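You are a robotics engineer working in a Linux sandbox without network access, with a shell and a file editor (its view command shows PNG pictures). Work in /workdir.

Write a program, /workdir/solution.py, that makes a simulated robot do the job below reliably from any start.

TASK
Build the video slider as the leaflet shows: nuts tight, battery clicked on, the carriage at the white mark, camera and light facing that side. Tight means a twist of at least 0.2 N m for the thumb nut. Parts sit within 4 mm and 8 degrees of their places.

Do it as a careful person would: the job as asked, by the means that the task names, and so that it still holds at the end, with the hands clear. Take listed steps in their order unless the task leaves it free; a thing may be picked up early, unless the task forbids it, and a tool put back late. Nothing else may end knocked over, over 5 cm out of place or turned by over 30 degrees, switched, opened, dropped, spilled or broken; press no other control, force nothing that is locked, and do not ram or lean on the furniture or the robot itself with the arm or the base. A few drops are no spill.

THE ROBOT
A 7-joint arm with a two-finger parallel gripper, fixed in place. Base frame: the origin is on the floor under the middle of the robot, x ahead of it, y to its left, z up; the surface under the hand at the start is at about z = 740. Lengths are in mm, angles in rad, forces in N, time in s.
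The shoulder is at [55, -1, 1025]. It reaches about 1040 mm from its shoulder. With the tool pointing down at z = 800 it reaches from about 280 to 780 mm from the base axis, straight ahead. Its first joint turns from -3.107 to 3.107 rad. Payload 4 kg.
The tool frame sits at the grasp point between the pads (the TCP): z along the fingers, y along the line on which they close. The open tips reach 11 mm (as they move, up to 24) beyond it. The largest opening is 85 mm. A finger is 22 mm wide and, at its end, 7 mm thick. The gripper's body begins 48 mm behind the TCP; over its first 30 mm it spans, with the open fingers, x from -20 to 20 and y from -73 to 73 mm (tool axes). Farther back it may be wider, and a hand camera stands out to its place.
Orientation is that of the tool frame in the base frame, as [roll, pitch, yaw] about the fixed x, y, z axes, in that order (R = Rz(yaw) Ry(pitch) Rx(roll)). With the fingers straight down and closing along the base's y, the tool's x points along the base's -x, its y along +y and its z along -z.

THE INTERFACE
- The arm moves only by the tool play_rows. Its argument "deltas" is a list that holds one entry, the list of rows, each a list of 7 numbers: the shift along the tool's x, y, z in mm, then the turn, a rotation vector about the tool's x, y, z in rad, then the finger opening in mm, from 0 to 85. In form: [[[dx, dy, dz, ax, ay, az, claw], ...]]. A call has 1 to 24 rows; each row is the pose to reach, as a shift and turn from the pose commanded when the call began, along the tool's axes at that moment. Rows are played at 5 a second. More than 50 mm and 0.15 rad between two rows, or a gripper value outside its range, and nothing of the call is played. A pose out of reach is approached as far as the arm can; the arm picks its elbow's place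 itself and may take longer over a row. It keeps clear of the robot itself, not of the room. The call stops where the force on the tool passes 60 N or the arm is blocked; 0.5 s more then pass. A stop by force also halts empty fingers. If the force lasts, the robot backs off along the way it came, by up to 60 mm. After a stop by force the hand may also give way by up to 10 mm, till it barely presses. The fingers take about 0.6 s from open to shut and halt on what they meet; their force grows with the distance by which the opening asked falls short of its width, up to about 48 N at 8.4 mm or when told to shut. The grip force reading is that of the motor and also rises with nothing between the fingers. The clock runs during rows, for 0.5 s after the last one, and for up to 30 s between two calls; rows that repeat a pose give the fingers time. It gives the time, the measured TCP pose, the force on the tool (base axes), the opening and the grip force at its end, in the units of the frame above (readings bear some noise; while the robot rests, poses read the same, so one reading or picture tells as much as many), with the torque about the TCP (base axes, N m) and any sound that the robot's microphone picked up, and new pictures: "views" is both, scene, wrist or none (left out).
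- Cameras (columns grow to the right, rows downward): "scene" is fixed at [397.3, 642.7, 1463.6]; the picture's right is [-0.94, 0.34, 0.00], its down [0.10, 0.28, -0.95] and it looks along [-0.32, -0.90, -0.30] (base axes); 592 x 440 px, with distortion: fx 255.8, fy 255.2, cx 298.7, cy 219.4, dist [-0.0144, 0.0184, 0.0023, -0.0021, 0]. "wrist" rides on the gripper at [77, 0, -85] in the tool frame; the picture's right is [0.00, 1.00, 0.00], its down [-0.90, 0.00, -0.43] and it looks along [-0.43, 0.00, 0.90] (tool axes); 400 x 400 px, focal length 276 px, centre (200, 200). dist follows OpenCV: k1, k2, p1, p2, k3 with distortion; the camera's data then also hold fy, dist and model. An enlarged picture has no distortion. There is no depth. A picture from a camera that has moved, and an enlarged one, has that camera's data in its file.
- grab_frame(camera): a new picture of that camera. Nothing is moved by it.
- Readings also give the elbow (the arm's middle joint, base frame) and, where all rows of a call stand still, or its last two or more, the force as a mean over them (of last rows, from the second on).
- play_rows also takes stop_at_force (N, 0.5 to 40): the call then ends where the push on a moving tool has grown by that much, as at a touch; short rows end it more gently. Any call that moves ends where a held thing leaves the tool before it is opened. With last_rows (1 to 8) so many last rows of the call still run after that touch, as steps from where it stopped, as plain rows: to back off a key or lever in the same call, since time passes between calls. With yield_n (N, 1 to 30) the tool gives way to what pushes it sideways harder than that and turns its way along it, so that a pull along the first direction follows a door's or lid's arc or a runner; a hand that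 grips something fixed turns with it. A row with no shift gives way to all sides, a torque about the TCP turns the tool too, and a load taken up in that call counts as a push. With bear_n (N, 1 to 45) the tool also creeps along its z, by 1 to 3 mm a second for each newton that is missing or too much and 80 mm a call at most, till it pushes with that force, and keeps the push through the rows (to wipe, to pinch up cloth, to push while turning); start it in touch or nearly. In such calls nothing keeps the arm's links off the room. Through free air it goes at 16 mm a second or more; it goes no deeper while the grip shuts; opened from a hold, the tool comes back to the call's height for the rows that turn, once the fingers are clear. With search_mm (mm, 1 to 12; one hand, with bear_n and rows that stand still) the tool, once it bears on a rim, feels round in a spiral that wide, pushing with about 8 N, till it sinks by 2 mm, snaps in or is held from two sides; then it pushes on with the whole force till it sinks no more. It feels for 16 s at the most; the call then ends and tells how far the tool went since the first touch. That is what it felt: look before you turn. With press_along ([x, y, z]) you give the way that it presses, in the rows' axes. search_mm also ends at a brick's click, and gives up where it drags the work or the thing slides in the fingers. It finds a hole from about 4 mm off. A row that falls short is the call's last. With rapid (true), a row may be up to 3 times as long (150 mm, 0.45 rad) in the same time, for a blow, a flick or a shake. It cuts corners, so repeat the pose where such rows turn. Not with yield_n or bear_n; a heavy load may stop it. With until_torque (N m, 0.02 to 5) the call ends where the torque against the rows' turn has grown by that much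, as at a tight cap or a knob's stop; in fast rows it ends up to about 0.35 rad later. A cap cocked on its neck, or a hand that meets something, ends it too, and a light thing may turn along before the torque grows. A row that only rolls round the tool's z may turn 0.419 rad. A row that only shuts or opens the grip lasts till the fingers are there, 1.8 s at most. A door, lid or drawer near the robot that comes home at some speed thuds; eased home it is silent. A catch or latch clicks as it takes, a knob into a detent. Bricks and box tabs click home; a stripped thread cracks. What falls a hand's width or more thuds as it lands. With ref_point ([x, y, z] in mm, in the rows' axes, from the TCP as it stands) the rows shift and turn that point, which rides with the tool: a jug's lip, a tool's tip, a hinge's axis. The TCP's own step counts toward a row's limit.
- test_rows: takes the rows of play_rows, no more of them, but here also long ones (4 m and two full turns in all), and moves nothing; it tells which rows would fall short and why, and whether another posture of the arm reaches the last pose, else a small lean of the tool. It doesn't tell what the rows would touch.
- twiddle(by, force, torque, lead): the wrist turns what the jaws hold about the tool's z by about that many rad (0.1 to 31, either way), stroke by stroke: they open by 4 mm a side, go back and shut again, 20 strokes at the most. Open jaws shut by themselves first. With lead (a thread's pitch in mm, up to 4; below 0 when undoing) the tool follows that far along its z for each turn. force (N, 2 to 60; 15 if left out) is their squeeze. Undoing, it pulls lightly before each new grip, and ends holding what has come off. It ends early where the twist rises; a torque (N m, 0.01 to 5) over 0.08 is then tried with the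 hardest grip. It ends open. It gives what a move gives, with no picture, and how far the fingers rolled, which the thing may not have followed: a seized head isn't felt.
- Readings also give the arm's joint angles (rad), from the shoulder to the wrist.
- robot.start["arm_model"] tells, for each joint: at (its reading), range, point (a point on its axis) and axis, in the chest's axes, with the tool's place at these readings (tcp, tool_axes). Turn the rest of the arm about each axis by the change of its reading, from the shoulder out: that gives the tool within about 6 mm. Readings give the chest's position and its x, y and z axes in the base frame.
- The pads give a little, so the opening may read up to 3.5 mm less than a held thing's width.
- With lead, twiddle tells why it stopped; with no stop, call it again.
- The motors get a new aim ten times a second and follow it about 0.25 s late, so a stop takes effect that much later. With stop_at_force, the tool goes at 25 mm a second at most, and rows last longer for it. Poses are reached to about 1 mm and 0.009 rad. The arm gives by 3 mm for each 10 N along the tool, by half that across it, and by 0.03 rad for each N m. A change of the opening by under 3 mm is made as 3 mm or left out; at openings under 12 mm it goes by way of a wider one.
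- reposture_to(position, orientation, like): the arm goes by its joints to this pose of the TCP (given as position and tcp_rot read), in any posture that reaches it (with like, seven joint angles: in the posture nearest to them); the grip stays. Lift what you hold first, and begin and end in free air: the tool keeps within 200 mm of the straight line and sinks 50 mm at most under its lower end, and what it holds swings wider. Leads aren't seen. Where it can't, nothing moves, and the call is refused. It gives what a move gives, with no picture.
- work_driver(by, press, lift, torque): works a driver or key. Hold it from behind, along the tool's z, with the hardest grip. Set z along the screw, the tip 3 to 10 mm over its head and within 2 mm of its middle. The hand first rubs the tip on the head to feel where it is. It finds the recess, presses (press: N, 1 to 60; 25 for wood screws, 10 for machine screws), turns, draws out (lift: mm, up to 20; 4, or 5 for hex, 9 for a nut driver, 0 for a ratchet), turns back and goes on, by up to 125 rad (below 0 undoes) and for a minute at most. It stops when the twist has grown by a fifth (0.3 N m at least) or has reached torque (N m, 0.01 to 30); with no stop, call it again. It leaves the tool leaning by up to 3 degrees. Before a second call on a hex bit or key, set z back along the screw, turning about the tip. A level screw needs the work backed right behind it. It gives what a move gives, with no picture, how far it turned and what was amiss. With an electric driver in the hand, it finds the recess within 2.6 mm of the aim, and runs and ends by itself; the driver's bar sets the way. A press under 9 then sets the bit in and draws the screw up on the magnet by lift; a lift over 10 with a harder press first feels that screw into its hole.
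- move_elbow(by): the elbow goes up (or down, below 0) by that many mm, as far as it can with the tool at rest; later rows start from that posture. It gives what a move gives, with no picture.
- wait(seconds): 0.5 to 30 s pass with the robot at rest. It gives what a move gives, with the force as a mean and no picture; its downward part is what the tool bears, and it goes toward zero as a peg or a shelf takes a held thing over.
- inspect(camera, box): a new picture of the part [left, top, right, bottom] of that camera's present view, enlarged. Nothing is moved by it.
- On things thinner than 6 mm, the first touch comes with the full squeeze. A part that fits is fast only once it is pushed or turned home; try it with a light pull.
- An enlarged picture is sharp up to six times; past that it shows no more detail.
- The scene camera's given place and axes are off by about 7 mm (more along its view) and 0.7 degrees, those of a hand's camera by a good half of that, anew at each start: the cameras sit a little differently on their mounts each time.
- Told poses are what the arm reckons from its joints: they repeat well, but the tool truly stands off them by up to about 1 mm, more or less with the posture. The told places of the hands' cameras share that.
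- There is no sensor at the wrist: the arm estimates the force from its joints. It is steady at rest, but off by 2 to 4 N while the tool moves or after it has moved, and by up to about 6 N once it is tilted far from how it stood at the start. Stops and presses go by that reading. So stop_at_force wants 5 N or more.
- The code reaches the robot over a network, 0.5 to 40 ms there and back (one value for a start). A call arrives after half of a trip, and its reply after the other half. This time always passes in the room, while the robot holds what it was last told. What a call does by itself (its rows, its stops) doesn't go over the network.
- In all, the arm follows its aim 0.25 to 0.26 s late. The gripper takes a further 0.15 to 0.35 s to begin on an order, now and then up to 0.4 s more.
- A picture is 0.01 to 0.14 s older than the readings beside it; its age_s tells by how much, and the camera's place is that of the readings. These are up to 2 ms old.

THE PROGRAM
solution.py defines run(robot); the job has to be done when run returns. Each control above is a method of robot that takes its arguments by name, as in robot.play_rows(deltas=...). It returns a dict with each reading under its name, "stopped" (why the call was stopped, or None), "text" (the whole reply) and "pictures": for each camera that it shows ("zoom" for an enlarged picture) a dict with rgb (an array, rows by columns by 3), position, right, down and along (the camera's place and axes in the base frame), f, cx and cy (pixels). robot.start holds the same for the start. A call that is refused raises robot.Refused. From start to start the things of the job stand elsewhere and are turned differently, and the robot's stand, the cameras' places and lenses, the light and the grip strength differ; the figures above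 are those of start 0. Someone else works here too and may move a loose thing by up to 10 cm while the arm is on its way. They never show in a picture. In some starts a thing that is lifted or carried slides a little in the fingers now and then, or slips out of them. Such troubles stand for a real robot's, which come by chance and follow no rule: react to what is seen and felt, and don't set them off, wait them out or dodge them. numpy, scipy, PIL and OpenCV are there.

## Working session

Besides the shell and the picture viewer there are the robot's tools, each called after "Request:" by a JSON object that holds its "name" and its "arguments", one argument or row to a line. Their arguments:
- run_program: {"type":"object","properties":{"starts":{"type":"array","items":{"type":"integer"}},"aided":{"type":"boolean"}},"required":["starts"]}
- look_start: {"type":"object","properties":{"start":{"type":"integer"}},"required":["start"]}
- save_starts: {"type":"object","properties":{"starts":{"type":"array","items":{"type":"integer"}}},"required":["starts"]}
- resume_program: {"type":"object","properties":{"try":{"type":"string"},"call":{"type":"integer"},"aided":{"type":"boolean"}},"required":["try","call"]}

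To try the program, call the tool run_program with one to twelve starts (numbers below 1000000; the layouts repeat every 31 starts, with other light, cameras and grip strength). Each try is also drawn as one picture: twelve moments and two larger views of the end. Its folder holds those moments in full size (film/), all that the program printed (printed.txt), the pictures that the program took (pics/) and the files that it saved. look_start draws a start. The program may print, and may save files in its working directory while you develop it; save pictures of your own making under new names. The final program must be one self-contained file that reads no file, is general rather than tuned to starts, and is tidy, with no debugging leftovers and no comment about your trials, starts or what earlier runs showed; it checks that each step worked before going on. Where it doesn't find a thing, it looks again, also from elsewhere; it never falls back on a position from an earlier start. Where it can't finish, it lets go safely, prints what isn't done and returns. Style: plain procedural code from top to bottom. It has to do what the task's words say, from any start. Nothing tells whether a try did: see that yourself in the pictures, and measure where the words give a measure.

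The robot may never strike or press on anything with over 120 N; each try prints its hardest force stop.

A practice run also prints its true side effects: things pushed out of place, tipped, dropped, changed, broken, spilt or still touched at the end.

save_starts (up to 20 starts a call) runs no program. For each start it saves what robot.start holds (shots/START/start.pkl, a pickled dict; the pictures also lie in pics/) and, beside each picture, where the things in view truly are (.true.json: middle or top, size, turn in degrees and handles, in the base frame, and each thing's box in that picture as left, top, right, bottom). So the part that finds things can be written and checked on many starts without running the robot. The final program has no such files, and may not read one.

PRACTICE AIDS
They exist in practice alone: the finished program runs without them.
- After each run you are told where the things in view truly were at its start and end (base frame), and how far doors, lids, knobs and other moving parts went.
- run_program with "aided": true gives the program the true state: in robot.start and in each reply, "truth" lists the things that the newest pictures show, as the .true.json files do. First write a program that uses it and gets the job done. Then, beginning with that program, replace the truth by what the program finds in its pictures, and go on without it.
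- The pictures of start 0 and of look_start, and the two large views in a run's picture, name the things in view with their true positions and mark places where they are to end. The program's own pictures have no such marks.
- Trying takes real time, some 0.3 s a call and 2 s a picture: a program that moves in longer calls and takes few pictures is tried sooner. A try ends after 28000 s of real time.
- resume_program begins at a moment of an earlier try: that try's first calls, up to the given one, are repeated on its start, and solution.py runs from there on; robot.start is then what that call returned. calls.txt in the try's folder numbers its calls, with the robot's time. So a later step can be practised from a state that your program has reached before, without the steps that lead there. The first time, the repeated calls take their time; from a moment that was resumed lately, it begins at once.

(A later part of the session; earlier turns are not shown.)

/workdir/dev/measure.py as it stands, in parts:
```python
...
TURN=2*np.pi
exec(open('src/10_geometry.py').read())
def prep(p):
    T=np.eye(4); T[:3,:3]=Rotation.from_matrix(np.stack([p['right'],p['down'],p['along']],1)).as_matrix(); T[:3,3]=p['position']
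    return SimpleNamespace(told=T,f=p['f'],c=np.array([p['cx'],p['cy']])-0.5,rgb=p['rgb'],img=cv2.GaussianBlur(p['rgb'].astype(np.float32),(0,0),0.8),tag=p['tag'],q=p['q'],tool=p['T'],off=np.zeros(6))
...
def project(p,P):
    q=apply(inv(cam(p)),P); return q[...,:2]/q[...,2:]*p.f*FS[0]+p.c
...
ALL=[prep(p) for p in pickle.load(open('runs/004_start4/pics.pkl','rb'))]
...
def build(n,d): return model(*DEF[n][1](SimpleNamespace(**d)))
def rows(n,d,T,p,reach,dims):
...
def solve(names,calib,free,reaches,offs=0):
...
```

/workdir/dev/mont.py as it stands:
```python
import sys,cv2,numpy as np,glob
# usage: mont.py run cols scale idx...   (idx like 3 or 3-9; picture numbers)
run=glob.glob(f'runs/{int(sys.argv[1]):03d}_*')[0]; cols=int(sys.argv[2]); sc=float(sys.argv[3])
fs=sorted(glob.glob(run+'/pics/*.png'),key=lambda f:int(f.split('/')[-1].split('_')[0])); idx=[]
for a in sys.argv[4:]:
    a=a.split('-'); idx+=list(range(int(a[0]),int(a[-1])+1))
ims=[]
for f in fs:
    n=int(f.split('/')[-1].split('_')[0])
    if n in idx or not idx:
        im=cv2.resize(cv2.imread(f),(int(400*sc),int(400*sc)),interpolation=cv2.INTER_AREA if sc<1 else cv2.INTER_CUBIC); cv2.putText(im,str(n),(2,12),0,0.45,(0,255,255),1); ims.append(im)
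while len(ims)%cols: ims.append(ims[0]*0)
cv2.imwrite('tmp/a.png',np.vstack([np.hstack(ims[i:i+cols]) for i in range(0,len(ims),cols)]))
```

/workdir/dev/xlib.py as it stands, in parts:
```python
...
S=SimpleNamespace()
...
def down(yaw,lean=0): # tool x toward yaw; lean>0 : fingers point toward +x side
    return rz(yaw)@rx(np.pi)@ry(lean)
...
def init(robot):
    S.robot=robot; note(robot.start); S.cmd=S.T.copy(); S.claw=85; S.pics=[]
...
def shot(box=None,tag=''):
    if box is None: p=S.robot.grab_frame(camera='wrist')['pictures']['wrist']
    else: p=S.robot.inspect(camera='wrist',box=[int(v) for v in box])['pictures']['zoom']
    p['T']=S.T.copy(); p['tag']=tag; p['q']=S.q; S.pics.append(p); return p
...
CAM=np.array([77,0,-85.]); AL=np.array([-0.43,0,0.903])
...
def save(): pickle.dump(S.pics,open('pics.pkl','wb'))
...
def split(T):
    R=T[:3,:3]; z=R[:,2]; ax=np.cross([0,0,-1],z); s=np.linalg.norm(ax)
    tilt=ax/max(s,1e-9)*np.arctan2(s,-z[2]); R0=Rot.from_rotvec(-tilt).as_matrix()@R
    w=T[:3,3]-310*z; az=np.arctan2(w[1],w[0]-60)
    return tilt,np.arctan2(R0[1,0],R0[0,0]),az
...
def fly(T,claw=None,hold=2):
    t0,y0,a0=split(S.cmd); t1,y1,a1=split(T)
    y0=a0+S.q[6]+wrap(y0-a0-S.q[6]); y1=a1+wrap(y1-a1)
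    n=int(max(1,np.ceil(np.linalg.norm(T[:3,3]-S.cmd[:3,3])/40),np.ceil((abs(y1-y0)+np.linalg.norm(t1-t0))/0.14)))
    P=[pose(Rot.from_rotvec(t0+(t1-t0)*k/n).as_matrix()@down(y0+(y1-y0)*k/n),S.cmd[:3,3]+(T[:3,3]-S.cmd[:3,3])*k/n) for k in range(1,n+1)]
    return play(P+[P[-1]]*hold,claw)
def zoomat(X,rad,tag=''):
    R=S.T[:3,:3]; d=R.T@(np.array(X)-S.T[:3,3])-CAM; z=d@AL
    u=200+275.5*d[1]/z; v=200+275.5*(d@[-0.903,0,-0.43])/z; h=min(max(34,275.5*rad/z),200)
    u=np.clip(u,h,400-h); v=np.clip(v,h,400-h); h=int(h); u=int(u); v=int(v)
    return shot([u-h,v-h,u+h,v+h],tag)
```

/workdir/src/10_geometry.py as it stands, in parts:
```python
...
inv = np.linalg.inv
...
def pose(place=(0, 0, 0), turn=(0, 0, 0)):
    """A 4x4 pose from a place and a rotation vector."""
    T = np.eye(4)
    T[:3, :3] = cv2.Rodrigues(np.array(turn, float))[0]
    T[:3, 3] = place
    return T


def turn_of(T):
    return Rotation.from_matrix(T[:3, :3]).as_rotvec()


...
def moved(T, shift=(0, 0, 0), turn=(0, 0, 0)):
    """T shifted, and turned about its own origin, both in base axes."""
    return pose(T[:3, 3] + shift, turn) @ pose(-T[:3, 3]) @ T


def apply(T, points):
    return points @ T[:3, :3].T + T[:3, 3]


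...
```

```bash
cd /workdir; cat > tmp/m.py <<'E'
src=open('dev/measure.py').read().split("if __name")[0]; exec(src)
import glob
np.set_printoptions(suppress=True,precision=2,linewidth=200)
D,TT,FIX,FS=pickle.load(open('tmp/meas2.pkl','rb')); FS=[1.0]
B=build('level',D['level']); ref=None
for raw in pickle.load(open(glob.glob('runs/006_*')[0]+'/pics.pkl','rb')):
    p=prep(raw); T=TT['level'].copy()
    for reach in (2,2,1,1,.5,.5):
        Pw,Mw,r,w,_=rows('level',0,T,p,reach,[B]); J=Mw[:,:2]; T[:2,3]+=np.linalg.solve(J.T@(J*w[:,None]),J.T@(w*r))
    M=pose([76.865,0,-84.43],[-.3489,-.3489,1.5425]); pt=[0,0,20,1]
    c=(raw['cmd']@pt)[:3]; rd=(raw['T']@pt)[:3]; ct=(moved(p.told,[1.357,1.727,0],[.0002,-.0007,0])@inv(M)@pt)[:3]
    if ref is None: ref=c; T0=T.copy()
    print(p.tag,'cmd',c-ref,'read-cmd',rd-c,'cam-cmd',ct-c,'vis-cam',-(T-T0)[:2,3],raw['F'])
E
python3 tmp/m.py
```

```text
0 cmd [0. 0. 0.] read-cmd [ 0.11 -0.04  0.2 ] cam-cmd [ 0.08  0.12 -0.01] vis-cam [-0. -0.] [0.1, -1.2, -0.1]
s0 cmd [0.2 0.  0. ] read-cmd [-0.09  0.06  0.2 ] cam-cmd [-0.12  0.2   0.  ] vis-cam [0.   0.29] [0.0, -1.1, -0.1]
s0 cmd [ 0.4 -0.   0. ] read-cmd [-0.29  0.06  0.1 ] cam-cmd [-0.33  0.2   0.  ] vis-cam [-0.22  0.41] [0.0, -1.1, -0.1]
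s0 cmd [0.6 0.  0. ] read-cmd [-0.59  0.06  0.1 ] cam-cmd [-0.63  0.2   0.  ] vis-cam [-0.11  0.22] [0.0, -1.1, -0.1]
s0 cmd [0.8 0.  0. ] read-cmd [0.51 0.36 0.1 ] cam-cmd [0.45 0.19 0.22] vis-cam [0.54 0.97] [-0.2, 0.1, 0.3]
s0 cmd [ 1. -0.  0.] read-cmd [0.21 0.26 0.1 ] cam-cmd [0.25 0.19 0.22] vis-cam [0.3  0.41] [-0.1, 0.0, 0.3]
s0 cmd [ 1.2 -0.   0. ] read-cmd [0.11 0.26 0.1 ] cam-cmd [0.06 0.19 0.21] vis-cam [0.33 0.54] [-0.1, 0.1, 0.3]
s0 cmd [1.4 0.  0. ] read-cmd [-0.09  0.26  0.1 ] cam-cmd [-0.14  0.19  0.22] vis-cam [0.18 0.82] [-0.1, 0.1, 0.3]
s0 cmd [ 1.2 -0.   0. ] read-cmd [0.01 0.26 0.1 ] cam-cmd [0.06 0.19 0.22] vis-cam [0.17 0.97] [-0.2, 0.0, 0.3]
s0 cmd [ 1. -0.  0.] read-cmd [0.21 0.26 0.1 ] cam-cmd [0.25 0.19 0.22] vis-cam [0.22 0.49] [-0.1, 0.0, 0.3]
s0 cmd [0.8 0.  0. ] read-cmd [0.51 0.26 0.1 ] cam-cmd [0.46 0.19 0.22] vis-cam [0.14 0.45] [-0.2, 0.0, 0.3]
s0 cmd [0.6 0.  0. ] read-cmd [0.71 0.26 0.1 ] cam-cmd [0.66 0.19 0.22] vis-cam [0.21 0.72] [-0.1, 0.0, 0.3]
s0 cmd [0.4 0.  0. ] read-cmd [-0.29  0.26  0.1 ] cam-cmd [-0.11  0.19  0.1 ] vis-cam [0.38 0.69] [1.1, -1.0, -0.2]
s0 cmd [ 0.2 -0.   0. ] read-cmd [-0.09  0.26  0.  ] cam-cmd [0.18 0.2  0.  ] vis-cam [0.16 0.22] [1.1, -1.0, -0.2]
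s0 cmd [0. 0. 0.] read-cmd [0.11 0.26 0.  ] cam-cmd [0.28 0.19 0.01] vis-cam [0.14 0.57] [1.1, -1.0, -0.2]
s0 cmd [-0.2  0.   0. ] read-cmd [0.31 0.26 0.  ] cam-cmd [0.48 0.19 0.01] vis-cam [0.41 0.26] [1.1, -1.1, -0.2]
s0 cmd [-0.4  0.   0. ] read-cmd [-0.49  0.06  0.  ] cam-cmd [-0.5  -0.1   0.09] vis-cam [0.18 0.4 ] [-0.1, -1.5, -0.6]
s1 cmd [-0.4  0.2  0. ] read-cmd [-0.39 -0.14  0.  ] cam-cmd [-0.39 -0.2   0.09] vis-cam [-0.28  0.23] [-0.1, -1.5, -0.6]
s1 cmd [-0.4  0.4  0. ] read-cmd [-0.49 -0.34  0.  ] cam-cmd [-0.49 -0.4   0.09] vis-cam [0.1  0.58] [-0.1, -1.6, -0.6]
s1 cmd [-0.4  0.6  0. ] read-cmd [-0.39 -0.54  0.  ] cam-cmd [-0.39 -0.6   0.09] vis-cam [0.11 0.76] [-0.1, -1.5, -0.6]
s1 cmd [-0.4  0.8  0. ] read-cmd [0.31 0.26 0.  ] cam-cmd [0.6  0.49 0.2 ] vis-cam [-0.13  0.36] [0.0, -1.4, -0.6]
s1 cmd [-0.4  1.   0. ] read-cmd [0.21 0.06 0.  ] cam-cmd [0.5  0.29 0.3 ] vis-cam [-0.21  1.03] [0.0, -1.5, -0.6]
s1 cmd [-0.4  1.2  0. ] read-cmd [ 0.21 -0.14  0.  ] cam-cmd [0.5  0.08 0.3 ] vis-cam [-0.23  0.36] [0.0, -1.4, -0.6]
s1 cmd [-0.4  1.4  0. ] read-cmd [ 0.21 -0.34  0.  ] cam-cmd [ 0.5  -0.11  0.3 ] vis-cam [0.14 0.48] [0.0, -1.4, -0.6]
s1 cmd [-0.4  1.2  0. ] read-cmd [ 0.31 -0.14  0.  ] cam-cmd [0.61 0.09 0.3 ] vis-cam [-0.28  0.51] [0.0, -1.4, -0.6]
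s1 cmd [-0.4  1.   0. ] read-cmd [0.21 0.06 0.  ] cam-cmd [0.5  0.29 0.3 ] vis-cam [-0.15  0.71] [0.0, -1.4, -0.6]
s1 cmd [-0.4  0.8  0. ] read-cmd [0.21 0.26 0.  ] cam-cmd [0.5  0.48 0.3 ] vis-cam [-0.1   0.53] [0.0, -1.4, -0.6]
s1 cmd [-0.4  0.6  0. ] read-cmd [0.21 0.46 0.  ] cam-cmd [0.5  0.69 0.3 ] vis-cam [0.19 0.5 ] [0.0, -1.4, -0.6]
s1 cmd [-0.4  0.4  0. ] read-cmd [-0.49 -0.34  0.  ] cam-cmd [-0.51 -0.59  0.09] vis-cam [0.36 0.48] [0.0, -1.8, 0.1]
s1 cmd [-0.4  0.2  0. ] read-cmd [-0.49 -0.14  0.  ] cam-cmd [-0.51 -0.3   0.1 ] vis-cam [0.11 0.39] [0.0, -1.8, 0.1]
s1 cmd [-0.4  0.   0. ] read-cmd [-0.49  0.06  0.  ] cam-cmd [-0.51 -0.1   0.1 ] vis-cam [0.08 0.39] [-0.1, -1.8, 0.0]
s1 cmd [-0.4 -0.2  0. ] read-cmd [-0.49  0.26  0.  ] cam-cmd [-0.51  0.1   0.1 ] vis-cam [0.21 0.17] [-0.1, -1.8, 0.1]
s1 cmd [-0.4 -0.4  0. ] read-cmd [-0.49  0.46  0.  ] cam-cmd [-0.51  0.3   0.1 ] vis-cam [0.19 0.46] [-0.1, -1.9, 0.1]
d cmd [-0.25 -0.4  -2.  ] read-cmd [-0.64 -0.64 -0.1 ] cam-cmd [-0.71 -0.51 -0.28] vis-cam [0.27 0.22] [0.5, -1.8, 0.0]
d cmd [-0.1 -0.4 -4. ] read-cmd [-0.19  0.16 -0.5 ] cam-cmd [-0.12  0.29 -0.2 ] vis-cam [-0.11  0.39] [0.5, -1.5, 0.8]
d cmd [ 0.05 -0.4  -6.  ] read-cmd [-0.44  0.46 -0.3 ] cam-cmd [-0.32  0.51 -0.39] vis-cam [0.04 0.55] [0.9, -1.9, 0.3]
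d cmd [ 0.2 -0.4 -8. ] read-cmd [-0.79  0.16 -0.4 ] cam-cmd [-0.73  0.28 -0.19] vis-cam [0.13 0.85] [0.1, -0.8, 0.4]
d cmd [  0.35  -0.4  -10.  ] read-cmd [-0.34  0.36 -0.6 ] cam-cmd [-0.42  0.35 -0.61] vis-cam [0.47 0.6 ] [-0.7, -1.5, 0.8]
d cmd [  0.5  -0.4 -12. ] read-cmd [-0.29  0.46  0.4 ] cam-cmd [-0.13  0.2   0.4 ] vis-cam [0.35 0.44] [-0.7, -1.6, 0.8]
d cmd [  0.65  -0.4  -14.  ] read-cmd [-0.14  0.16 -0.2 ] cam-cmd [ 0.09  0.23 -0.21] vis-cam [-0.11  0.52] [0.7, -1.2, 1.4]
d cmd [  0.8  -0.4 -16. ] read-cmd [-0.49  0.16 -0.2 ] cam-cmd [-0.24  0.19 -0.09] vis-cam [0.39 0.81] [0.1, -1.3, 0.7]
u cmd [  0.8  -0.4 -14. ] read-cmd [-0.39  0.16  0.3 ] cam-cmd [-0.14  0.17  0.19] vis-cam [0.15 0.73] [0.1, -2.0, -0.2]
u cmd [  0.8  -0.4 -12. ] read-cmd [-0.19 -0.04  0.5 ] cam-cmd [-0.31  0.32  0.48] vis-cam [0.33 0.45] [-1.5, -2.1, -0.1]
u cmd [  0.8  -0.4 -10. ] read-cmd [-0.29  0.16 -0.4 ] cam-cmd [-0.26  0.12 -0.4 ] vis-cam [0.15 0.61] [0.7, -1.1, -1.5]
u cmd [ 0.8 -0.4 -8. ] read-cmd [-0.29  0.26 -0.2 ] cam-cmd [-0.33  0.24 -0.22] vis-cam [0.09 0.9 ] [0.3, -0.5, -0.7]
w cmd [ 0.8 -0.4 -8. ] read-cmd [-0.29  0.26 -0.2 ] cam-cmd [-0.35  0.24 -0.21] vis-cam [0.04 0.51] [0.3, -0.5, -0.7]
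w cmd [ 0.8 -0.4 -8. ] read-cmd [-0.29  0.26 -0.2 ] cam-cmd [-0.34  0.24 -0.22] vis-cam [0.09 0.86] [0.3, -0.5, -0.7]
```

```bash
cd /workdir; cat > tmp/m.py <<'E'
import pickle,glob,cv2,numpy as np
P=pickle.load(open(glob.glob('runs/006_*')[0]+'/pics.pkl','rb'))
g=lambda p:cv2.GaussianBlur(p['rgb'][:280].astype('f4').mean(2),(0,0),2)
out=[]
for p in P[:33]:
    W=np.eye(2,3,dtype='f4'); cc,W=cv2.findTransformECC(g(P[0]),g(p),W,cv2.MOTION_TRANSLATION); out.append('%.1f,%.1f'%tuple(W[:,2]))
print(cc,' | '.join(out)); cv2.imwrite('tmp/a.png',np.hstack([P[0]['rgb'],P[3]['rgb']])[::2,::2,::-1])
E
python3 tmp/m.py
```

```text
0.9989764330190911 -0.0,-0.0 | -0.0,-0.0 | 0.0,0.1 | 0.0,0.1 | -0.7,-0.1 | -0.8,-0.2 | -0.8,-0.2 | -0.8,-0.2 | -0.8,-0.2 | -0.8,-0.2 | -0.7,-0.2 | -0.8,-0.2 | 0.1,-0.1 | 0.0,0.1 | 0.0,0.1 | 0.0,0.1 | 2.5,0.2 | 2.2,0.1 | 2.4,0.2 | 2.3,0.2 | 0.5,-0.3 | 0.6,-0.3 | 0.6,-0.3 | 0.6,-0.3 | 0.6,-0.3 | 0.6,-0.3 | 0.6,-0.3 | 0.6,-0.3 | 2.6,0.3 | 2.3,0.2 | 2.4,0.3 | 2.4,0.2 | 2.4,0.2
```

View /workdir/tmp/a.png

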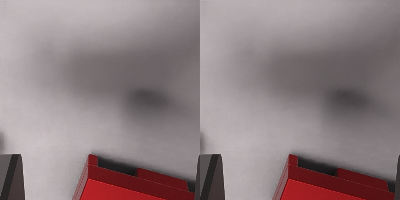

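```bash
cd /workdir; df -h . | tail -1
cat > tmp/m.py <<'E'
src=open('dev/measure.py').read().split("if __name")[0]; exec(src)
np.set_printoptions(suppress=True,precision=4)
M=pose([76.865,0,-84.43],[-.3489,-.3489,1.5425]); off=np.array([1.357,1.727,0])
for p in ALL: p.ct=moved(p.told,off,[.0002,-.0007,-.0001])@inv(M)
for wp,wr in((0,1),(0.5,1),(0.5,0.5),(1,1),(0,0)):
    D,TT,FIX,FS=pickle.load(open('tmp/meas2.pkl','rb')); FS=[1.0]
    for p in ALL:
        E=inv(p.tool)@p.ct; p.told=p.tool@pose(E[:3,3]*wp,turn_of(E)*wr)@M; p.off[:]=0
    for n in TT: TT[n]=moved(TT[n],off)
    names=['saddle','clamp','level','riser','battery','light','camera','mic']
    solve(names,1,1,[1.2,1,1,0.7,0.7],offs=1)
    print(wp,wr,np.array([p.off[:3] for p in ALL if p.off.any()]).std(0))
# orthophotos
def ortho(p,T,xs,ys,z,res):
    a,b=np.meshgrid(np.arange(*xs,res),np.arange(*ys,res)); uv=project(p,apply(T,np.stack([a,b,a*0+z],-1))).astype('f4')
    im=cv2.remap(p.rgb,uv[...,0],uv[...,1],cv2.INTER_CUBIC)[...,::-1].copy(); k=int(20/res); im[::k,::4]=(0,255,0); im[::4,::k]=(0,255,0); return im
T=pose([382,-343,740],[0,0,np.radians(-136)])
cv2.imwrite('tmp/a.png',np.vstack([np.hstack([ortho(ALL[i],T,(-200,200),(-40,100),z,0.5) for i in ii]) for ii,z in(((0,4),12),((6,10),12))]))
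p=pickle.load(open('runs/003_start4/pics.pkl','rb'))[0]; p=prep(p)
from scipy.optimize import least_squares
uv=np.array([[52.4,109.3],[314.2,128.2],[313.5,314.5],[29.5,309.5]])-0.5
def res(x):
    T=pose([x[0],x[1],x[6]],[0,0,x[2]])@pose(turn=[x[3],0,0]); return np.r_[(project(p,apply(T,np.array([[x[4]/2,0,0],[-x[4]/2,0,0],[-x[4]/2,x[5],0],[x[4]/2,x[5],0]])))-uv).ravel(),x[6]-742]
s=least_squares(res,[600,-600,-2.3,0.8,380,290,742]); print(s.x,s.fun)
E
OMP_NUM_THREADS=1 python3 tmp/m.py | grep -v '^fix'
```

```text
/dev/vda        252G  1.6G   80G   2% /
0 1 [0.1366 0.1548 0.1229]
0.5 1 [0.1374 0.1286 0.1138]
0.5 0.5 [0.154  0.1366 0.1182]
1 1 [0.1571 0.1408 0.1293]
0 0 [0.1775 0.1674 0.1299]
[ 568.8177 -609.7375   -2.4544    1.0529  423.258   300.9525  742.    ] [-0.4574 -0.0882 -0.5193  0.0406  0.4492  1.1561  0.4513 -1.0325  0.    ]
```

View /workdir/tmp/a.png

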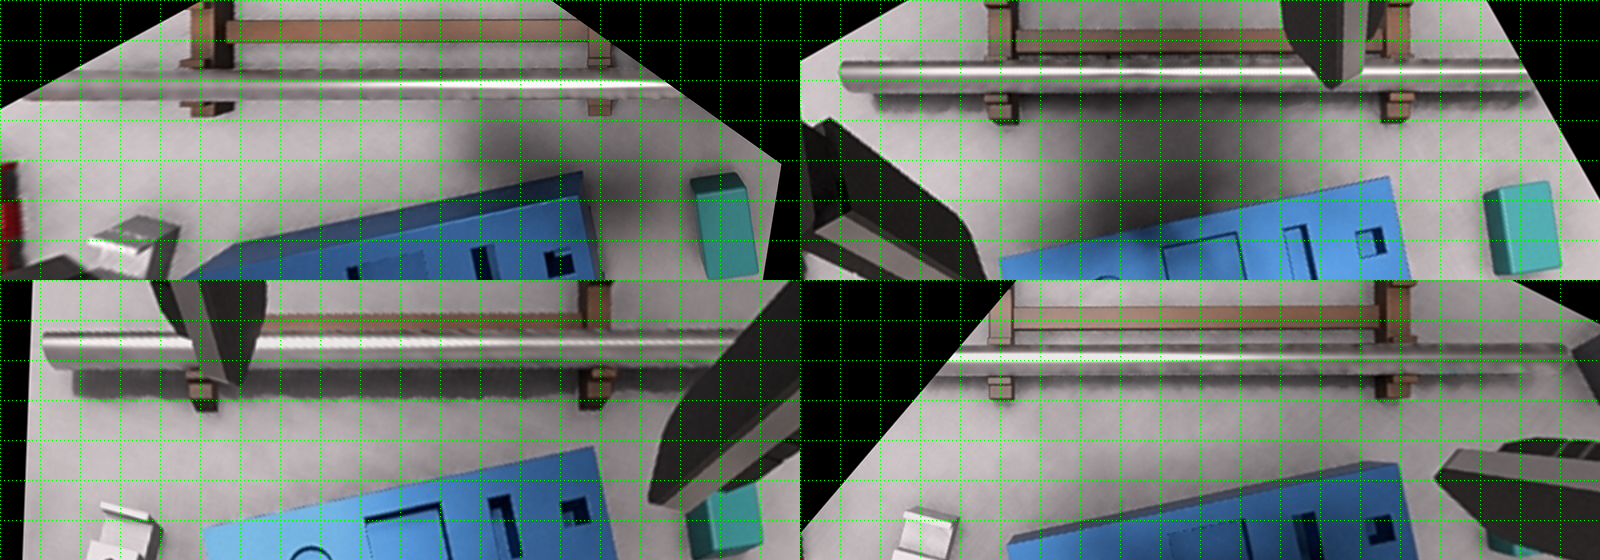

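```bash
cd /workdir; cp src/10_geometry.py dev/geometry0.py; sed -i "s#src/10_geometry.py#dev/geometry0.py#" dev/measure.py
cat dev/xlib.py > solution.py; cat >> solution.py <<'E'
def run(robot):
    global print
    print=lambda *a:None
    init(robot)
    tr=robot.start['truth']; c=[t for t in tr if t['name']=='carriage'][0]['centre']; c=np.array(c)
    a0=np.arctan2(c[1],c[0]-60); sg=np.sign(S.q[6])
    def look(X,az,psi,dist,out,lean=0.0):
        R=Rot.from_rotvec(-out*np.array([-np.sin(az),np.cos(az),0])).as_matrix()@down(az+psi,lean)
        return pose(R,np.array(X)-R@(CAM+np.array([-0.2,0,0.98])*dist))
    fly(look(c,a0,sg*2.3,400,0)); shot(tag='first')
    for psi,dist,out,lean in ((2.3,300,0,0),(1.4,280,0.3,0.2),(0.5,380,0,-0.25),(-0.4,280,0,0.5),(-1.3,300,-0.25,0),(-2.2,280,0.25,0.2)):
        fly(look(c,a0,sg*psi,dist,out,lean)); zoomat(c,112,'cal')
    for k,az in enumerate(a0+np.linspace(-1.2,1.2,17)):
        r=(740,470)[k%2]; X=np.array([60+r*np.cos(az),r*np.sin(az),740])
        fly(look(X,az,-sg*np.pi/2,420,(0.25,0)[k%2],0.15),hold=1)
        shot(tag='wide'); shot([0,0,240,240],'tile'); shot([160,0,400,240],'tile')
    save()
E
```

```text
(no output)
```

Request:
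{"name": "run_program", "arguments": {
  "starts": [0,1,3,7,8,9,11,13,15,18],
  "aided": true
}}

```text
start 0: the program ran to its end; ended at 55 s after 82 calls; force stops 0; side effects: none; picture: runs/007_start0/film.png
truly, at the start (base frame, mm): slider base middle [486.0, -421.0, 770.0], turned -137.0 degrees; rod saddle middle [578.0, -96.0, 750.0], turned -48.0 degrees; slider rod middle [291.0, -274.0, 759.0], turned -135.0 degrees; rod clamp middle [513.0, -232.0, 748.0], turned -38.0 degrees; rod saddle middle [488.0, -115.0, 750.0], turned 146.0 degrees; slider rod middle [324.0, -308.0, 759.0], turned -135.0 degrees; rod clamp middle [621.0, -131.0, 748.0], turned 147.0 degrees; carriage middle [415.0, -349.0, 753.0], turned -140.0 degrees; bubble level middle [598.0, -416.0, 748.0], turned 23.0 degrees; camera riser middle [719.0, -299.0, 756.0], turned -44.0 degrees; mini camera middle [294.0, -661.0, 764.0], turned -38.0 degrees; accessory post middle [150.0, -516.0, 780.0], turned -115.0 degrees; accessory post middle [123.0, -575.0, 780.0], turned -115.0 degrees; memory drive middle [402.0, -637.0, 766.0], turned 178.0 degrees; microphone middle [558.0, -503.0, 770.0], turned 178.0 degrees; windscreen middle [377.0, -769.0, 761.0], turned -9.0 degrees
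truly, at the end (base frame, mm): slider base middle [486.0, -421.0, 770.0], turned -137.0 degrees; rod saddle middle [578.0, -96.0, 750.0], turned -48.0 degrees; slider rod middle [291.0, -274.0, 759.0], turned -135.0 degrees; rod clamp middle [513.0, -232.0, 748.0], turned -38.0 degrees; rod saddle middle [488.0, -115.0, 750.0], turned 146.0 degrees; slider rod middle [324.0, -308.0, 759.0], turned -135.0 degrees; rod clamp middle [621.0, -131.0, 748.0], turned 147.0 degrees; carriage middle [415.0, -349.0, 753.0], turned -140.0 degrees; bubble level middle [598.0, -416.0, 748.0], turned 23.0 degrees; camera riser middle [719.0, -299.0, 756.0], turned -44.0 degrees; mini camera middle [294.0, -661.0, 764.0], turned -38.0 degrees; accessory post middle [150.0, -516.0, 780.0], turned -115.0 degrees; accessory post middle [123.0, -575.0, 780.0], turned -115.0 degrees; memory drive middle [402.0, -637.0, 766.0], turned 178.0 degrees; microphone middle [558.0, -503.0, 770.0], turned 178.0 degrees; windscreen middle [377.0, -769.0, 761.0], turned -9.0 degrees

start 1: the program ran to its end; ended at 55 s after 82 calls; force stops 0; side effects: none; picture: runs/007_start1/film.png
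truly, at the start (base frame, mm): slider base middle [451.0, 414.0, 770.0], turned 133.0 degrees; rod saddle middle [205.0, 437.0, 750.0], turned 29.0 degrees; slider rod middle [268.0, 234.0, 759.0], turned -45.0 degrees; rod clamp middle [163.0, 511.0, 748.0], turned 131.0 degrees; rod saddle middle [106.0, 397.0, 750.0], turned -91.0 degrees; slider rod middle [302.0, 268.0, 759.0], turned -45.0 degrees; rod clamp middle [290.0, 603.0, 748.0], turned -142.0 degrees; carriage middle [404.0, 287.0, 753.0], turned -37.0 degrees; bubble level middle [411.0, 664.0, 748.0], turned -105.0 degrees; camera riser middle [307.0, 441.0, 756.0], turned -54.0 degrees; mini camera middle [607.0, 203.0, 764.0], turned 163.0 degrees; accessory post middle [543.0, 80.0, 780.0], turned -54.0 degrees; accessory post middle [582.0, 27.0, 780.0], turned -54.0 degrees; memory drive middle [623.0, -18.0, 766.0], turned 151.0 degrees; microphone middle [761.0, 191.0, 770.0], turned -135.0 degrees; windscreen middle [727.0, 112.0, 761.0], turned -81.0 degrees
truly, at the end (base frame, mm): slider base middle [451.0, 414.0, 770.0], turned 133.0 degrees; rod saddle middle [205.0, 437.0, 750.0], turned 29.0 degrees; slider rod middle [268.0, 234.0, 759.0], turned -45.0 degrees; rod clamp middle [163.0, 511.0, 748.0], turned 131.0 degrees; rod saddle middle [106.0, 397.0, 750.0], turned -91.0 degrees; slider rod middle [302.0, 268.0, 759.0], turned -45.0 degrees; rod clamp middle [290.0, 603.0, 748.0], turned -142.0 degrees; carriage middle [404.0, 287.0, 753.0], turned -37.0 degrees; bubble level middle [411.0, 664.0, 748.0], turned -105.0 degrees; camera riser middle [307.0, 441.0, 756.0], turned -54.0 degrees; mini camera middle [607.0, 203.0, 764.0], turned 163.0 degrees; accessory post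 middle [543.0, 80.0, 780.0], turned -54.0 degrees; accessory post middle [582.0, 27.0, 780.0], turned -54.0 degrees; memory drive middle [623.0, -18.0, 766.0], turned 151.0 degrees; microphone middle [761.0, 191.0, 770.0], turned -135.0 degrees; windscreen middle [727.0, 112.0, 761.0], turned -81.0 degrees

start 3: the program ran to its end; ended at 57 s after 82 calls; force stops 0; side effects: none; picture: runs/007_start3/film.png
truly, at the start (base frame, mm): slider base middle [450.0, -388.0, 770.0], turned -136.0 degrees; rod saddle middle [485.0, -75.0, 750.0], turned -159.0 degrees; slider rod middle [297.0, -160.0, 747.0], turned -133.0 degrees; rod clamp middle [747.0, -147.0, 748.0], turned 41.0 degrees; rod saddle middle [595.0, -192.0, 750.0], turned 67.0 degrees; slider rod middle [347.0, -244.0, 759.0], turned -132.0 degrees; rod clamp middle [621.0, -110.0, 748.0], turned -133.0 degrees; carriage middle [402.0, -296.0, 753.0], turned -135.0 degrees; bubble level middle [516.0, -152.0, 748.0], turned -52.0 degrees; camera riser middle [550.0, 32.0, 756.0], turned 143.0 degrees; mini camera middle [251.0, -571.0, 764.0], turned -149.0 degrees; accessory post middle [144.0, -459.0, 780.0], turned -146.0 degrees; accessory post middle [90.0, -495.0, 780.0], turned -146.0 degrees; memory drive middle [410.0, -563.0, 766.0], turned -162.0 degrees; microphone middle [205.0, -628.0, 770.0], turned -114.0 degrees; windscreen middle [392.0, -634.0, 761.0], turned -174.0 degrees
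truly, at the end (base frame, mm): slider base middle [450.0, -388.0, 770.0], turned -136.0 degrees; rod saddle middle [485.0, -75.0, 750.0], turned -159.0 degrees; slider rod middle [297.0, -160.0, 747.0], turned -133.0 degrees; rod clamp middle [747.0, -147.0, 748.0], turned 41.0 degrees; rod saddle middle [595.0, -192.0, 750.0], turned 67.0 degrees; slider rod middle [347.0, -244.0, 759.0], turned -132.0 degrees; rod clamp middle [621.0, -110.0, 748.0], turned -133.0 degrees; carriage middle [402.0, -296.0, 753.0], turned -135.0 degrees; bubble level middle [516.0, -152.0, 748.0], turned -52.0 degrees; camera riser middle [550.0, 32.0, 756.0], turned 143.0 degrees; mini camera middle [251.0, -571.0, 764.0], turned -149.0 degrees; accessory post middle [144.0, -459.0, 780.0], turned -146.0 degrees; accessory post middle [90.0, -495.0, 780.0], turned -146.0 degrees; memory drive middle [410.0, -563.0, 766.0], turned -162.0 degrees; microphone middle [205.0, -628.0, 770.0], turned -114.0 degrees; windscreen middle [392.0, -634.0, 761.0], turned -174.0 degrees

start 7: the program ran to its end; ended at 56 s after 82 calls; force stops 0; side effects: none; picture: runs/007_start7/film.png
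truly, at the start (base frame, mm): slider base middle [509.0, -474.0, 770.0], turned -135.0 degrees; rod saddle middle [525.0, -131.0, 750.0], turned -150.0 degrees; slider rod middle [338.0, -299.0, 759.0], turned -133.0 degrees; rod clamp middle [608.0, -186.0, 748.0], turned -144.0 degrees; rod saddle middle [618.0, -115.0, 750.0], turned -155.0 degrees; slider rod middle [373.0, -332.0, 759.0], turned -133.0 degrees; rod clamp middle [583.0, -238.0, 748.0], turned 51.0 degrees; carriage middle [490.0, -338.0, 753.0], turned -129.0 degrees; bubble level middle [709.0, -213.0, 748.0], turned -70.0 degrees; camera riser middle [768.0, -423.0, 756.0], turned -149.0 degrees; mini camera middle [323.0, -643.0, 764.0], turned -116.0 degrees; accessory post middle [206.0, -546.0, 780.0], turned -135.0 degrees; accessory post middle [160.0, -592.0, 780.0], turned -135.0 degrees; memory drive middle [216.0, -747.0, 766.0], turned 155.0 degrees; microphone middle [369.0, -838.0, 770.0], turned -1.0 degrees; windscreen middle [312.0, -508.0, 761.0], turned 174.0 degrees
truly, at the end (base frame, mm): slider base middle [509.0, -474.0, 770.0], turned -135.0 degrees; rod saddle middle [525.0, -131.0, 750.0], turned -150.0 degrees; slider rod middle [338.0, -299.0, 759.0], turned -133.0 degrees; rod clamp middle [608.0, -186.0, 748.0], turned -144.0 degrees; rod saddle middle [618.0, -115.0, 750.0], turned -155.0 degrees; slider rod middle [373.0, -332.0, 759.0], turned -133.0 degrees; rod clamp middle [583.0, -238.0, 748.0], turned 51.0 degrees; carriage middle [490.0, -338.0, 753.0], turned -129.0 degrees; bubble level middle [709.0, -213.0, 748.0], turned -70.0 degrees; camera riser middle [768.0, -423.0, 756.0], turned -149.0 degrees; mini camera middle [323.0, -643.0,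 764.0], turned -116.0 degrees; accessory post middle [206.0, -546.0, 780.0], turned -135.0 degrees; accessory post middle [160.0, -592.0, 780.0], turned -135.0 degrees; memory drive middle [216.0, -747.0, 766.0], turned 155.0 degrees; microphone middle [369.0, -838.0, 770.0], turned -1.0 degrees; windscreen middle [312.0, -508.0, 761.0], turned 174.0 degrees

start 8: the program ran to its end; ended at 56 s after 82 calls; force stops 0; side effects: none; picture: runs/007_start8/film.png
truly, at the start (base frame, mm): slider base middle [474.0, -509.0, 770.0], turned -135.0 degrees; rod saddle middle [537.0, -292.0, 750.0], turned -132.0 degrees; slider rod middle [339.0, -299.0, 759.0], turned -134.0 degrees; rod clamp middle [477.0, -216.0, 748.0], turned 132.0 degrees; rod saddle middle [553.0, -148.0, 750.0], turned -179.0 degrees; slider rod middle [513.0, -567.0, 747.0], turned -133.0 degrees; rod clamp middle [609.0, -211.0, 748.0], turned -129.0 degrees; carriage middle [431.0, -400.0, 753.0], turned 53.0 degrees; bubble level middle [606.0, -308.0, 748.0], turned -129.0 degrees; camera riser middle [798.0, -473.0, 756.0], turned 116.0 degrees; mini camera middle [308.0, -696.0, 764.0], turned -169.0 degrees; accessory post middle [181.0, -574.0, 780.0], turned -139.0 degrees; accessory post middle [131.0, -616.0, 780.0], turned -139.0 degrees; memory drive middle [38.0, -627.0, 766.0], turned -87.0 degrees; microphone middle [272.0, -611.0, 770.0], turned -111.0 degrees; windscreen middle [177.0, -833.0, 761.0], turned -164.0 degrees
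truly, at the end (base frame, mm): slider base middle [474.0, -509.0, 770.0], turned -135.0 degrees; rod saddle middle [537.0, -292.0, 750.0], turned -132.0 degrees; slider rod middle [339.0, -299.0, 759.0], turned -134.0 degrees; rod clamp middle [477.0, -216.0, 748.0], turned 132.0 degrees; rod saddle middle [553.0, -148.0, 750.0], turned -179.0 degrees; slider rod middle [513.0, -567.0, 747.0], turned -133.0 degrees; rod clamp middle [609.0, -211.0, 748.0], turned -129.0 degrees; carriage middle [431.0, -400.0, 753.0], turned 53.0 degrees; bubble level middle [606.0, -308.0, 748.0], turned -129.0 degrees; camera riser middle [798.0, -473.0, 756.0], turned 116.0 degrees; mini camera middle [308.0, -696.0, 764.0], turned -169.0 degrees; accessory post middle [181.0, -574.0, 780.0], turned -139.0 degrees; accessory post middle [131.0, -616.0, 780.0], turned -139.0 degrees; memory drive middle [38.0, -627.0, 766.0], turned -87.0 degrees; microphone middle [272.0, -611.0, 770.0], turned -111.0 degrees; windscreen middle [177.0, -833.0, 761.0], turned -164.0 degrees

start 9: the program ran to its end; ended at 58 s after 82 calls; force stops 0; side effects: none; picture: runs/007_start9/film.png
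truly, at the start (base frame, mm): slider base middle [519.0, -416.0, 770.0], turned -137.0 degrees; rod saddle middle [515.0, -223.0, 750.0], turned 161.0 degrees; slider rod middle [346.0, -240.0, 759.0], turned -135.0 degrees; rod clamp middle [578.0, -175.0, 748.0], turned -4.0 degrees; rod saddle middle [624.0, -102.0, 750.0], turned 49.0 degrees; slider rod middle [380.0, -274.0, 759.0], turned -135.0 degrees; rod clamp middle [541.0, -63.0, 748.0], turned -42.0 degrees; carriage middle [392.0, -380.0, 753.0], turned -138.0 degrees; bubble level middle [606.0, -455.0, 748.0], turned 130.0 degrees; camera riser middle [866.0, -352.0, 756.0], turned 91.0 degrees; mini camera middle [344.0, -603.0, 764.0], turned -125.0 degrees; accessory post middle [241.0, -442.0, 780.0], turned -121.0 degrees; accessory post middle [207.0, -498.0, 780.0], turned -121.0 degrees; memory drive middle [226.0, -305.0, 766.0], turned -115.0 degrees; microphone middle [306.0, -690.0, 770.0], turned -151.0 degrees; windscreen middle [209.0, -730.0, 761.0], turned 162.0 degrees
truly, at the end (base frame, mm): slider base middle [519.0, -416.0, 770.0], turned -137.0 degrees; rod saddle middle [515.0, -223.0, 750.0], turned 161.0 degrees; slider rod middle [346.0, -240.0, 759.0], turned -135.0 degrees; rod clamp middle [578.0, -175.0, 748.0], turned -4.0 degrees; rod saddle middle [624.0, -102.0, 750.0], turned 49.0 degrees; slider rod middle [380.0, -274.0, 759.0], turned -135.0 degrees; rod clamp middle [541.0, -63.0, 748.0], turned -42.0 degrees; carriage middle [392.0, -380.0, 753.0], turned -138.0 degrees; bubble level middle [606.0, -455.0, 748.0], turned 130.0 degrees; camera riser middle [866.0, -352.0, 756.0], turned 91.0 degrees; mini camera middle [344.0, -603.0, 764.0], turned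 -125.0 degrees; accessory post middle [241.0, -442.0, 780.0], turned -121.0 degrees; accessory post middle [207.0, -498.0, 780.0], turned -121.0 degrees; memory drive middle [226.0, -305.0, 766.0], turned -115.0 degrees; microphone middle [306.0, -690.0, 770.0], turned -151.0 degrees; windscreen middle [209.0, -730.0, 761.0], turned 162.0 degrees

start 11: the program ran to its end; ended at 57 s after 82 calls; force stops 0; side effects: none; picture: runs/007_start11/film.png
truly, at the start (base frame, mm): slider base middle [491.0, -436.0, 770.0], turned -135.0 degrees; rod saddle middle [500.0, -145.0, 750.0], turned 156.0 degrees; slider rod middle [312.0, -299.0, 759.0], turned -135.0 degrees; rod clamp middle [591.0, -200.0, 748.0], turned -148.0 degrees; rod saddle middle [490.0, -304.0, 750.0], turned 86.0 degrees; slider rod middle [346.0, -333.0, 759.0], turned -135.0 degrees; rod clamp middle [597.0, -109.0, 748.0], turned 27.0 degrees; carriage middle [371.0, -413.0, 753.0], turned -136.0 degrees; bubble level middle [604.0, -486.0, 748.0], turned 73.0 degrees; camera riser middle [521.0, -58.0, 756.0], turned -96.0 degrees; mini camera middle [308.0, -643.0, 764.0], turned -110.0 degrees; accessory post middle [189.0, -502.0, 780.0], turned -143.0 degrees; accessory post middle [137.0, -541.0, 780.0], turned -143.0 degrees; memory drive middle [344.0, -730.0, 766.0], turned 32.0 degrees; microphone middle [59.0, -570.0, 770.0], turned -180.0 degrees; windscreen middle [407.0, -753.0, 761.0], turned -153.0 degrees
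truly, at the end (base frame, mm): slider base middle [491.0, -436.0, 770.0], turned -135.0 degrees; rod saddle middle [500.0, -145.0, 750.0], turned 156.0 degrees; slider rod middle [312.0, -299.0, 759.0], turned -135.0 degrees; rod clamp middle [591.0, -200.0, 748.0], turned -148.0 degrees; rod saddle middle [490.0, -304.0, 750.0], turned 86.0 degrees; slider rod middle [346.0, -333.0, 759.0], turned -135.0 degrees; rod clamp middle [597.0, -109.0, 748.0], turned 27.0 degrees; carriage middle [371.0, -413.0, 753.0], turned -136.0 degrees; bubble level middle [604.0, -486.0, 748.0], turned 73.0 degrees; camera riser middle [521.0, -58.0, 756.0], turned -96.0 degrees; mini camera middle [308.0, -643.0, 764.0], turned -110.0 degrees; accessory post middle [189.0, -502.0, 780.0], turned -143.0 degrees; accessory post middle [137.0, -541.0, 780.0], turned -143.0 degrees; memory drive middle [344.0, -730.0, 766.0], turned 32.0 degrees; microphone middle [59.0, -570.0, 770.0], turned -180.0 degrees; windscreen middle [407.0, -753.0, 761.0], turned -153.0 degrees

start 13: the program ran to its end; ended at 57 s after 82 calls; force stops 0; side effects: none; picture: runs/007_start13/film.png
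truly, at the start (base frame, mm): slider base middle [466.0, -432.0, 770.0], turned 49.0 degrees; rod saddle middle [503.0, -174.0, 750.0], turned 81.0 degrees; slider rod middle [270.0, -223.0, 759.0], turned -138.0 degrees; rod clamp middle [586.0, -216.0, 748.0], turned -58.0 degrees; rod saddle middle [494.0, -53.0, 750.0], turned 126.0 degrees; slider rod middle [302.0, -259.0, 759.0], turned -138.0 degrees; rod clamp middle [580.0, -148.0, 748.0], turned -33.0 degrees; carriage middle [334.0, -368.0, 753.0], turned -148.0 degrees; bubble level middle [721.0, -354.0, 748.0], turned 129.0 degrees; camera riser middle [847.0, -328.0, 756.0], turned 142.0 degrees; mini camera middle [242.0, -647.0, 764.0], turned 45.0 degrees; accessory post middle [152.0, -463.0, 780.0], turned -135.0 degrees; accessory post middle [106.0, -509.0, 780.0], turned -135.0 degrees; memory drive middle [102.0, -350.0, 766.0], turned 14.0 degrees; microphone middle [276.0, -590.0, 770.0], turned -76.0 degrees; windscreen middle [54.0, -570.0, 761.0], turned 122.0 degrees
truly, at the end (base frame, mm): slider base middle [466.0, -432.0, 770.0], turned 49.0 degrees; rod saddle middle [503.0, -174.0, 750.0], turned 81.0 degrees; slider rod middle [270.0, -223.0, 759.0], turned -138.0 degrees; rod clamp middle [586.0, -216.0, 748.0], turned -58.0 degrees; rod saddle middle [494.0, -53.0, 750.0], turned 126.0 degrees; slider rod middle [302.0, -259.0, 759.0], turned -138.0 degrees; rod clamp middle [580.0, -148.0, 748.0], turned -33.0 degrees; carriage middle [334.0, -368.0, 753.0], turned -148.0 degrees; bubble level middle [721.0, -354.0, 748.0], turned 129.0 degrees; camera riser middle [847.0, -328.0, 756.0], turned 142.0 degrees; mini camera middle [242.0, -647.0, 764.0], turned 45.0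 degrees; accessory post middle [152.0, -463.0, 780.0], turned -135.0 degrees; accessory post middle [106.0, -509.0, 780.0], turned -135.0 degrees; memory drive middle [102.0, -350.0, 766.0], turned 14.0 degrees; microphone middle [276.0, -590.0, 770.0], turned -76.0 degrees; windscreen middle [54.0, -570.0, 761.0], turned 122.0 degrees

start 15: the program ran to its end; ended at 56 s after 82 calls; force stops 0; side effects: none; picture: runs/007_start15/film.png
truly, at the start (base frame, mm): slider base middle [418.0, -500.0, 770.0], turned -134.0 degrees; rod saddle middle [436.0, -307.0, 750.0], turned -75.0 degrees; slider rod middle [206.0, -352.0, 759.0], turned -135.0 degrees; rod clamp middle [523.0, -213.0, 748.0], turned 171.0 degrees; rod saddle middle [592.0, -262.0, 750.0], turned 129.0 degrees; slider rod middle [240.0, -386.0, 759.0], turned -135.0 degrees; rod clamp middle [443.0, -138.0, 748.0], turned 69.0 degrees; carriage middle [337.0, -447.0, 753.0], turned -137.0 degrees; bubble level middle [419.0, -198.0, 748.0], turned 80.0 degrees; camera riser middle [433.0, -633.0, 756.0], turned 103.0 degrees; mini camera middle [225.0, -684.0, 764.0], turned -148.0 degrees; accessory post middle [110.0, -584.0, 780.0], turned -136.0 degrees; accessory post middle [63.0, -629.0, 780.0], turned -136.0 degrees; memory drive middle [223.0, -770.0, 766.0], turned 92.0 degrees; microphone middle [373.0, -709.0, 770.0], turned -143.0 degrees; windscreen middle [224.0, -570.0, 761.0], turned -90.0 degrees
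truly, at the end (base frame, mm): slider base middle [418.0, -500.0, 770.0], turned -134.0 degrees; rod saddle middle [436.0, -307.0, 750.0], turned -75.0 degrees; slider rod middle [206.0, -352.0, 759.0], turned -135.0 degrees; rod clamp middle [523.0, -213.0, 748.0], turned 171.0 degrees; rod saddle middle [592.0, -262.0, 750.0], turned 129.0 degrees; slider rod middle [240.0, -386.0, 759.0], turned -135.0 degrees; rod clamp middle [443.0, -138.0, 748.0], turned 69.0 degrees; carriage middle [337.0, -447.0, 753.0], turned -137.0 degrees; bubble level middle [419.0, -198.0, 748.0], turned 80.0 degrees; camera riser middle [433.0, -633.0, 756.0], turned 103.0 degrees; mini camera middle [225.0, -684.0, 764.0], turned -148.0 degrees; accessory post middle [110.0, -584.0, 780.0], turned -136.0 degrees; memory drive middle [223.0, -770.0, 766.0], turned 92.0 degrees; microphone middle [373.0, -709.0, 770.0], turned -143.0 degrees; windscreen middle [224.0, -570.0, 761.0], turned -90.0 degrees; cube light middle [128.0, -767.0, 762.0], turned 140.0 degrees

start 18: the program ran to its end; ended at 58 s after 82 calls; force stops 0; side effects: none; picture: runs/007_start18/film.png
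truly, at the start (base frame, mm): slider base middle [588.0, -218.0, 770.0], turned -93.0 degrees; rod saddle middle [386.0, 8.0, 750.0], turned -110.0 degrees; slider rod middle [321.0, -213.0, 759.0], turned -92.0 degrees; rod clamp middle [317.0, 86.0, 748.0], turned -39.0 degrees; rod saddle middle [654.0, 61.0, 750.0], turned 3.0 degrees; slider rod middle [369.0, -214.0, 759.0], turned -92.0 degrees; rod clamp middle [573.0, 79.0, 748.0], turned -164.0 degrees; carriage middle [451.0, -293.0, 753.0], turned -82.0 degrees; bubble level middle [699.0, 71.0, 748.0], turned -171.0 degrees; camera riser middle [752.0, 19.0, 756.0], turned 156.0 degrees; mini camera middle [551.0, -458.0, 764.0], turned -40.0 degrees; accessory post middle [372.0, -452.0, 780.0], turned -89.0 degrees; accessory post middle [373.0, -517.0, 780.0], turned -89.0 degrees; memory drive middle [468.0, -484.0, 766.0], turned -152.0 degrees; microphone middle [688.0, -503.0, 770.0], turned 173.0 degrees; windscreen middle [457.0, -597.0, 761.0], turned -5.0 degrees
truly, at the end (base frame, mm): slider base middle [588.0, -218.0, 770.0], turned -93.0 degrees; rod saddle middle [386.0, 8.0, 750.0], turned -110.0 degrees; slider rod middle [321.0, -213.0, 759.0], turned -92.0 degrees; rod clamp middle [317.0, 86.0, 748.0], turned -39.0 degrees; rod saddle middle [654.0, 61.0, 750.0], turned 3.0 degrees; slider rod middle [369.0, -214.0, 759.0], turned -92.0 degrees; rod clamp middle [573.0, 79.0, 748.0], turned -164.0 degrees; carriage middle [451.0, -293.0, 753.0], turned -82.0 degrees; bubble level middle [699.0, 71.0, 748.0], turned -171.0 degrees; camera riser middle [752.0, 19.0, 756.0], turned 156.0 degrees; mini camera middle [551.0, -458.0, 764.0], turned -40.0 degrees; accessory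 post middle [372.0, -452.0, 780.0], turned -89.0 degrees; accessory post middle [373.0, -517.0, 780.0], turned -89.0 degrees; memory drive middle [468.0, -484.0, 766.0], turned -152.0 degrees; microphone middle [688.0, -503.0, 770.0], turned 173.0 degrees; windscreen middle [457.0, -597.0, 761.0], turned -5.0 degrees
```

```bash
cd /workdir; ls -ld --time-style=full-iso runs/*; python3 dev/mont.py 8 12 0.4 1-200
```

```text
drwxr-xr-x 4 agent agent 4096 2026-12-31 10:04:40.161097888 +0000 runs/002_start4
drwxr-xr-x 4 agent agent 4096 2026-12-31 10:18:41.713138119 +0000 runs/003_start4
drwxr-xr-x 4 agent agent 4096 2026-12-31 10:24:42.609155373 +0000 runs/004_start4
drwxr-xr-x 4 agent agent 4096 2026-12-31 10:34:33.993183644 +0000 runs/005_start4
drwxr-xr-x 4 agent agent 4096 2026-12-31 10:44:26.741211982 +0000 runs/006_start4
drwxr-xr-x 4 agent agent 4096 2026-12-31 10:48:39.213224051 +0000 runs/007_start0
drwxr-xr-x 4 agent agent 4096 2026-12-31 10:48:17.921223033 +0000 runs/007_start1
drwxr-xr-x 4 agent agent 4096 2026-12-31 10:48:18.181223046 +0000 runs/007_start11
drwxr-xr-x 4 agent agent 4096 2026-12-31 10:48:30.973223657 +0000 runs/007_start13
drwxr-xr-x 4 agent agent 4096 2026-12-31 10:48:32.917223750 +0000 runs/007_start15
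drwxr-xr-x 4 agent agent 4096 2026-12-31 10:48:30.845223651 +0000 runs/007_start18
drwxr-xr-x 4 agent agent 4096 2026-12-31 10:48:31.029223660 +0000 runs/007_start3
drwxr-xr-x 4 agent agent 4096 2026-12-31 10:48:17.461223011 +0000 runs/007_start7
drwxr-xr-x 4 agent agent 4096 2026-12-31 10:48:40.833224129 +0000 runs/007_start8
drwxr-xr-x 4 agent agent 4096 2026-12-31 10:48:19.838580825 +0000 runs/007_start9Traceback (most recent call last):
  File "/workdir/dev/mont.py", line 3, in <module>
    run=glob.glob(f'runs/{int(sys.argv[1]):03d}_*')[0]; cols=int(sys.argv[2]); sc=float(sys.argv[3])
        ~~~~~~~~~~~~~~~~~~~~~~~~~~~~~~~~~~~~~~~~~~~^^^
IndexError: list index out of range
```

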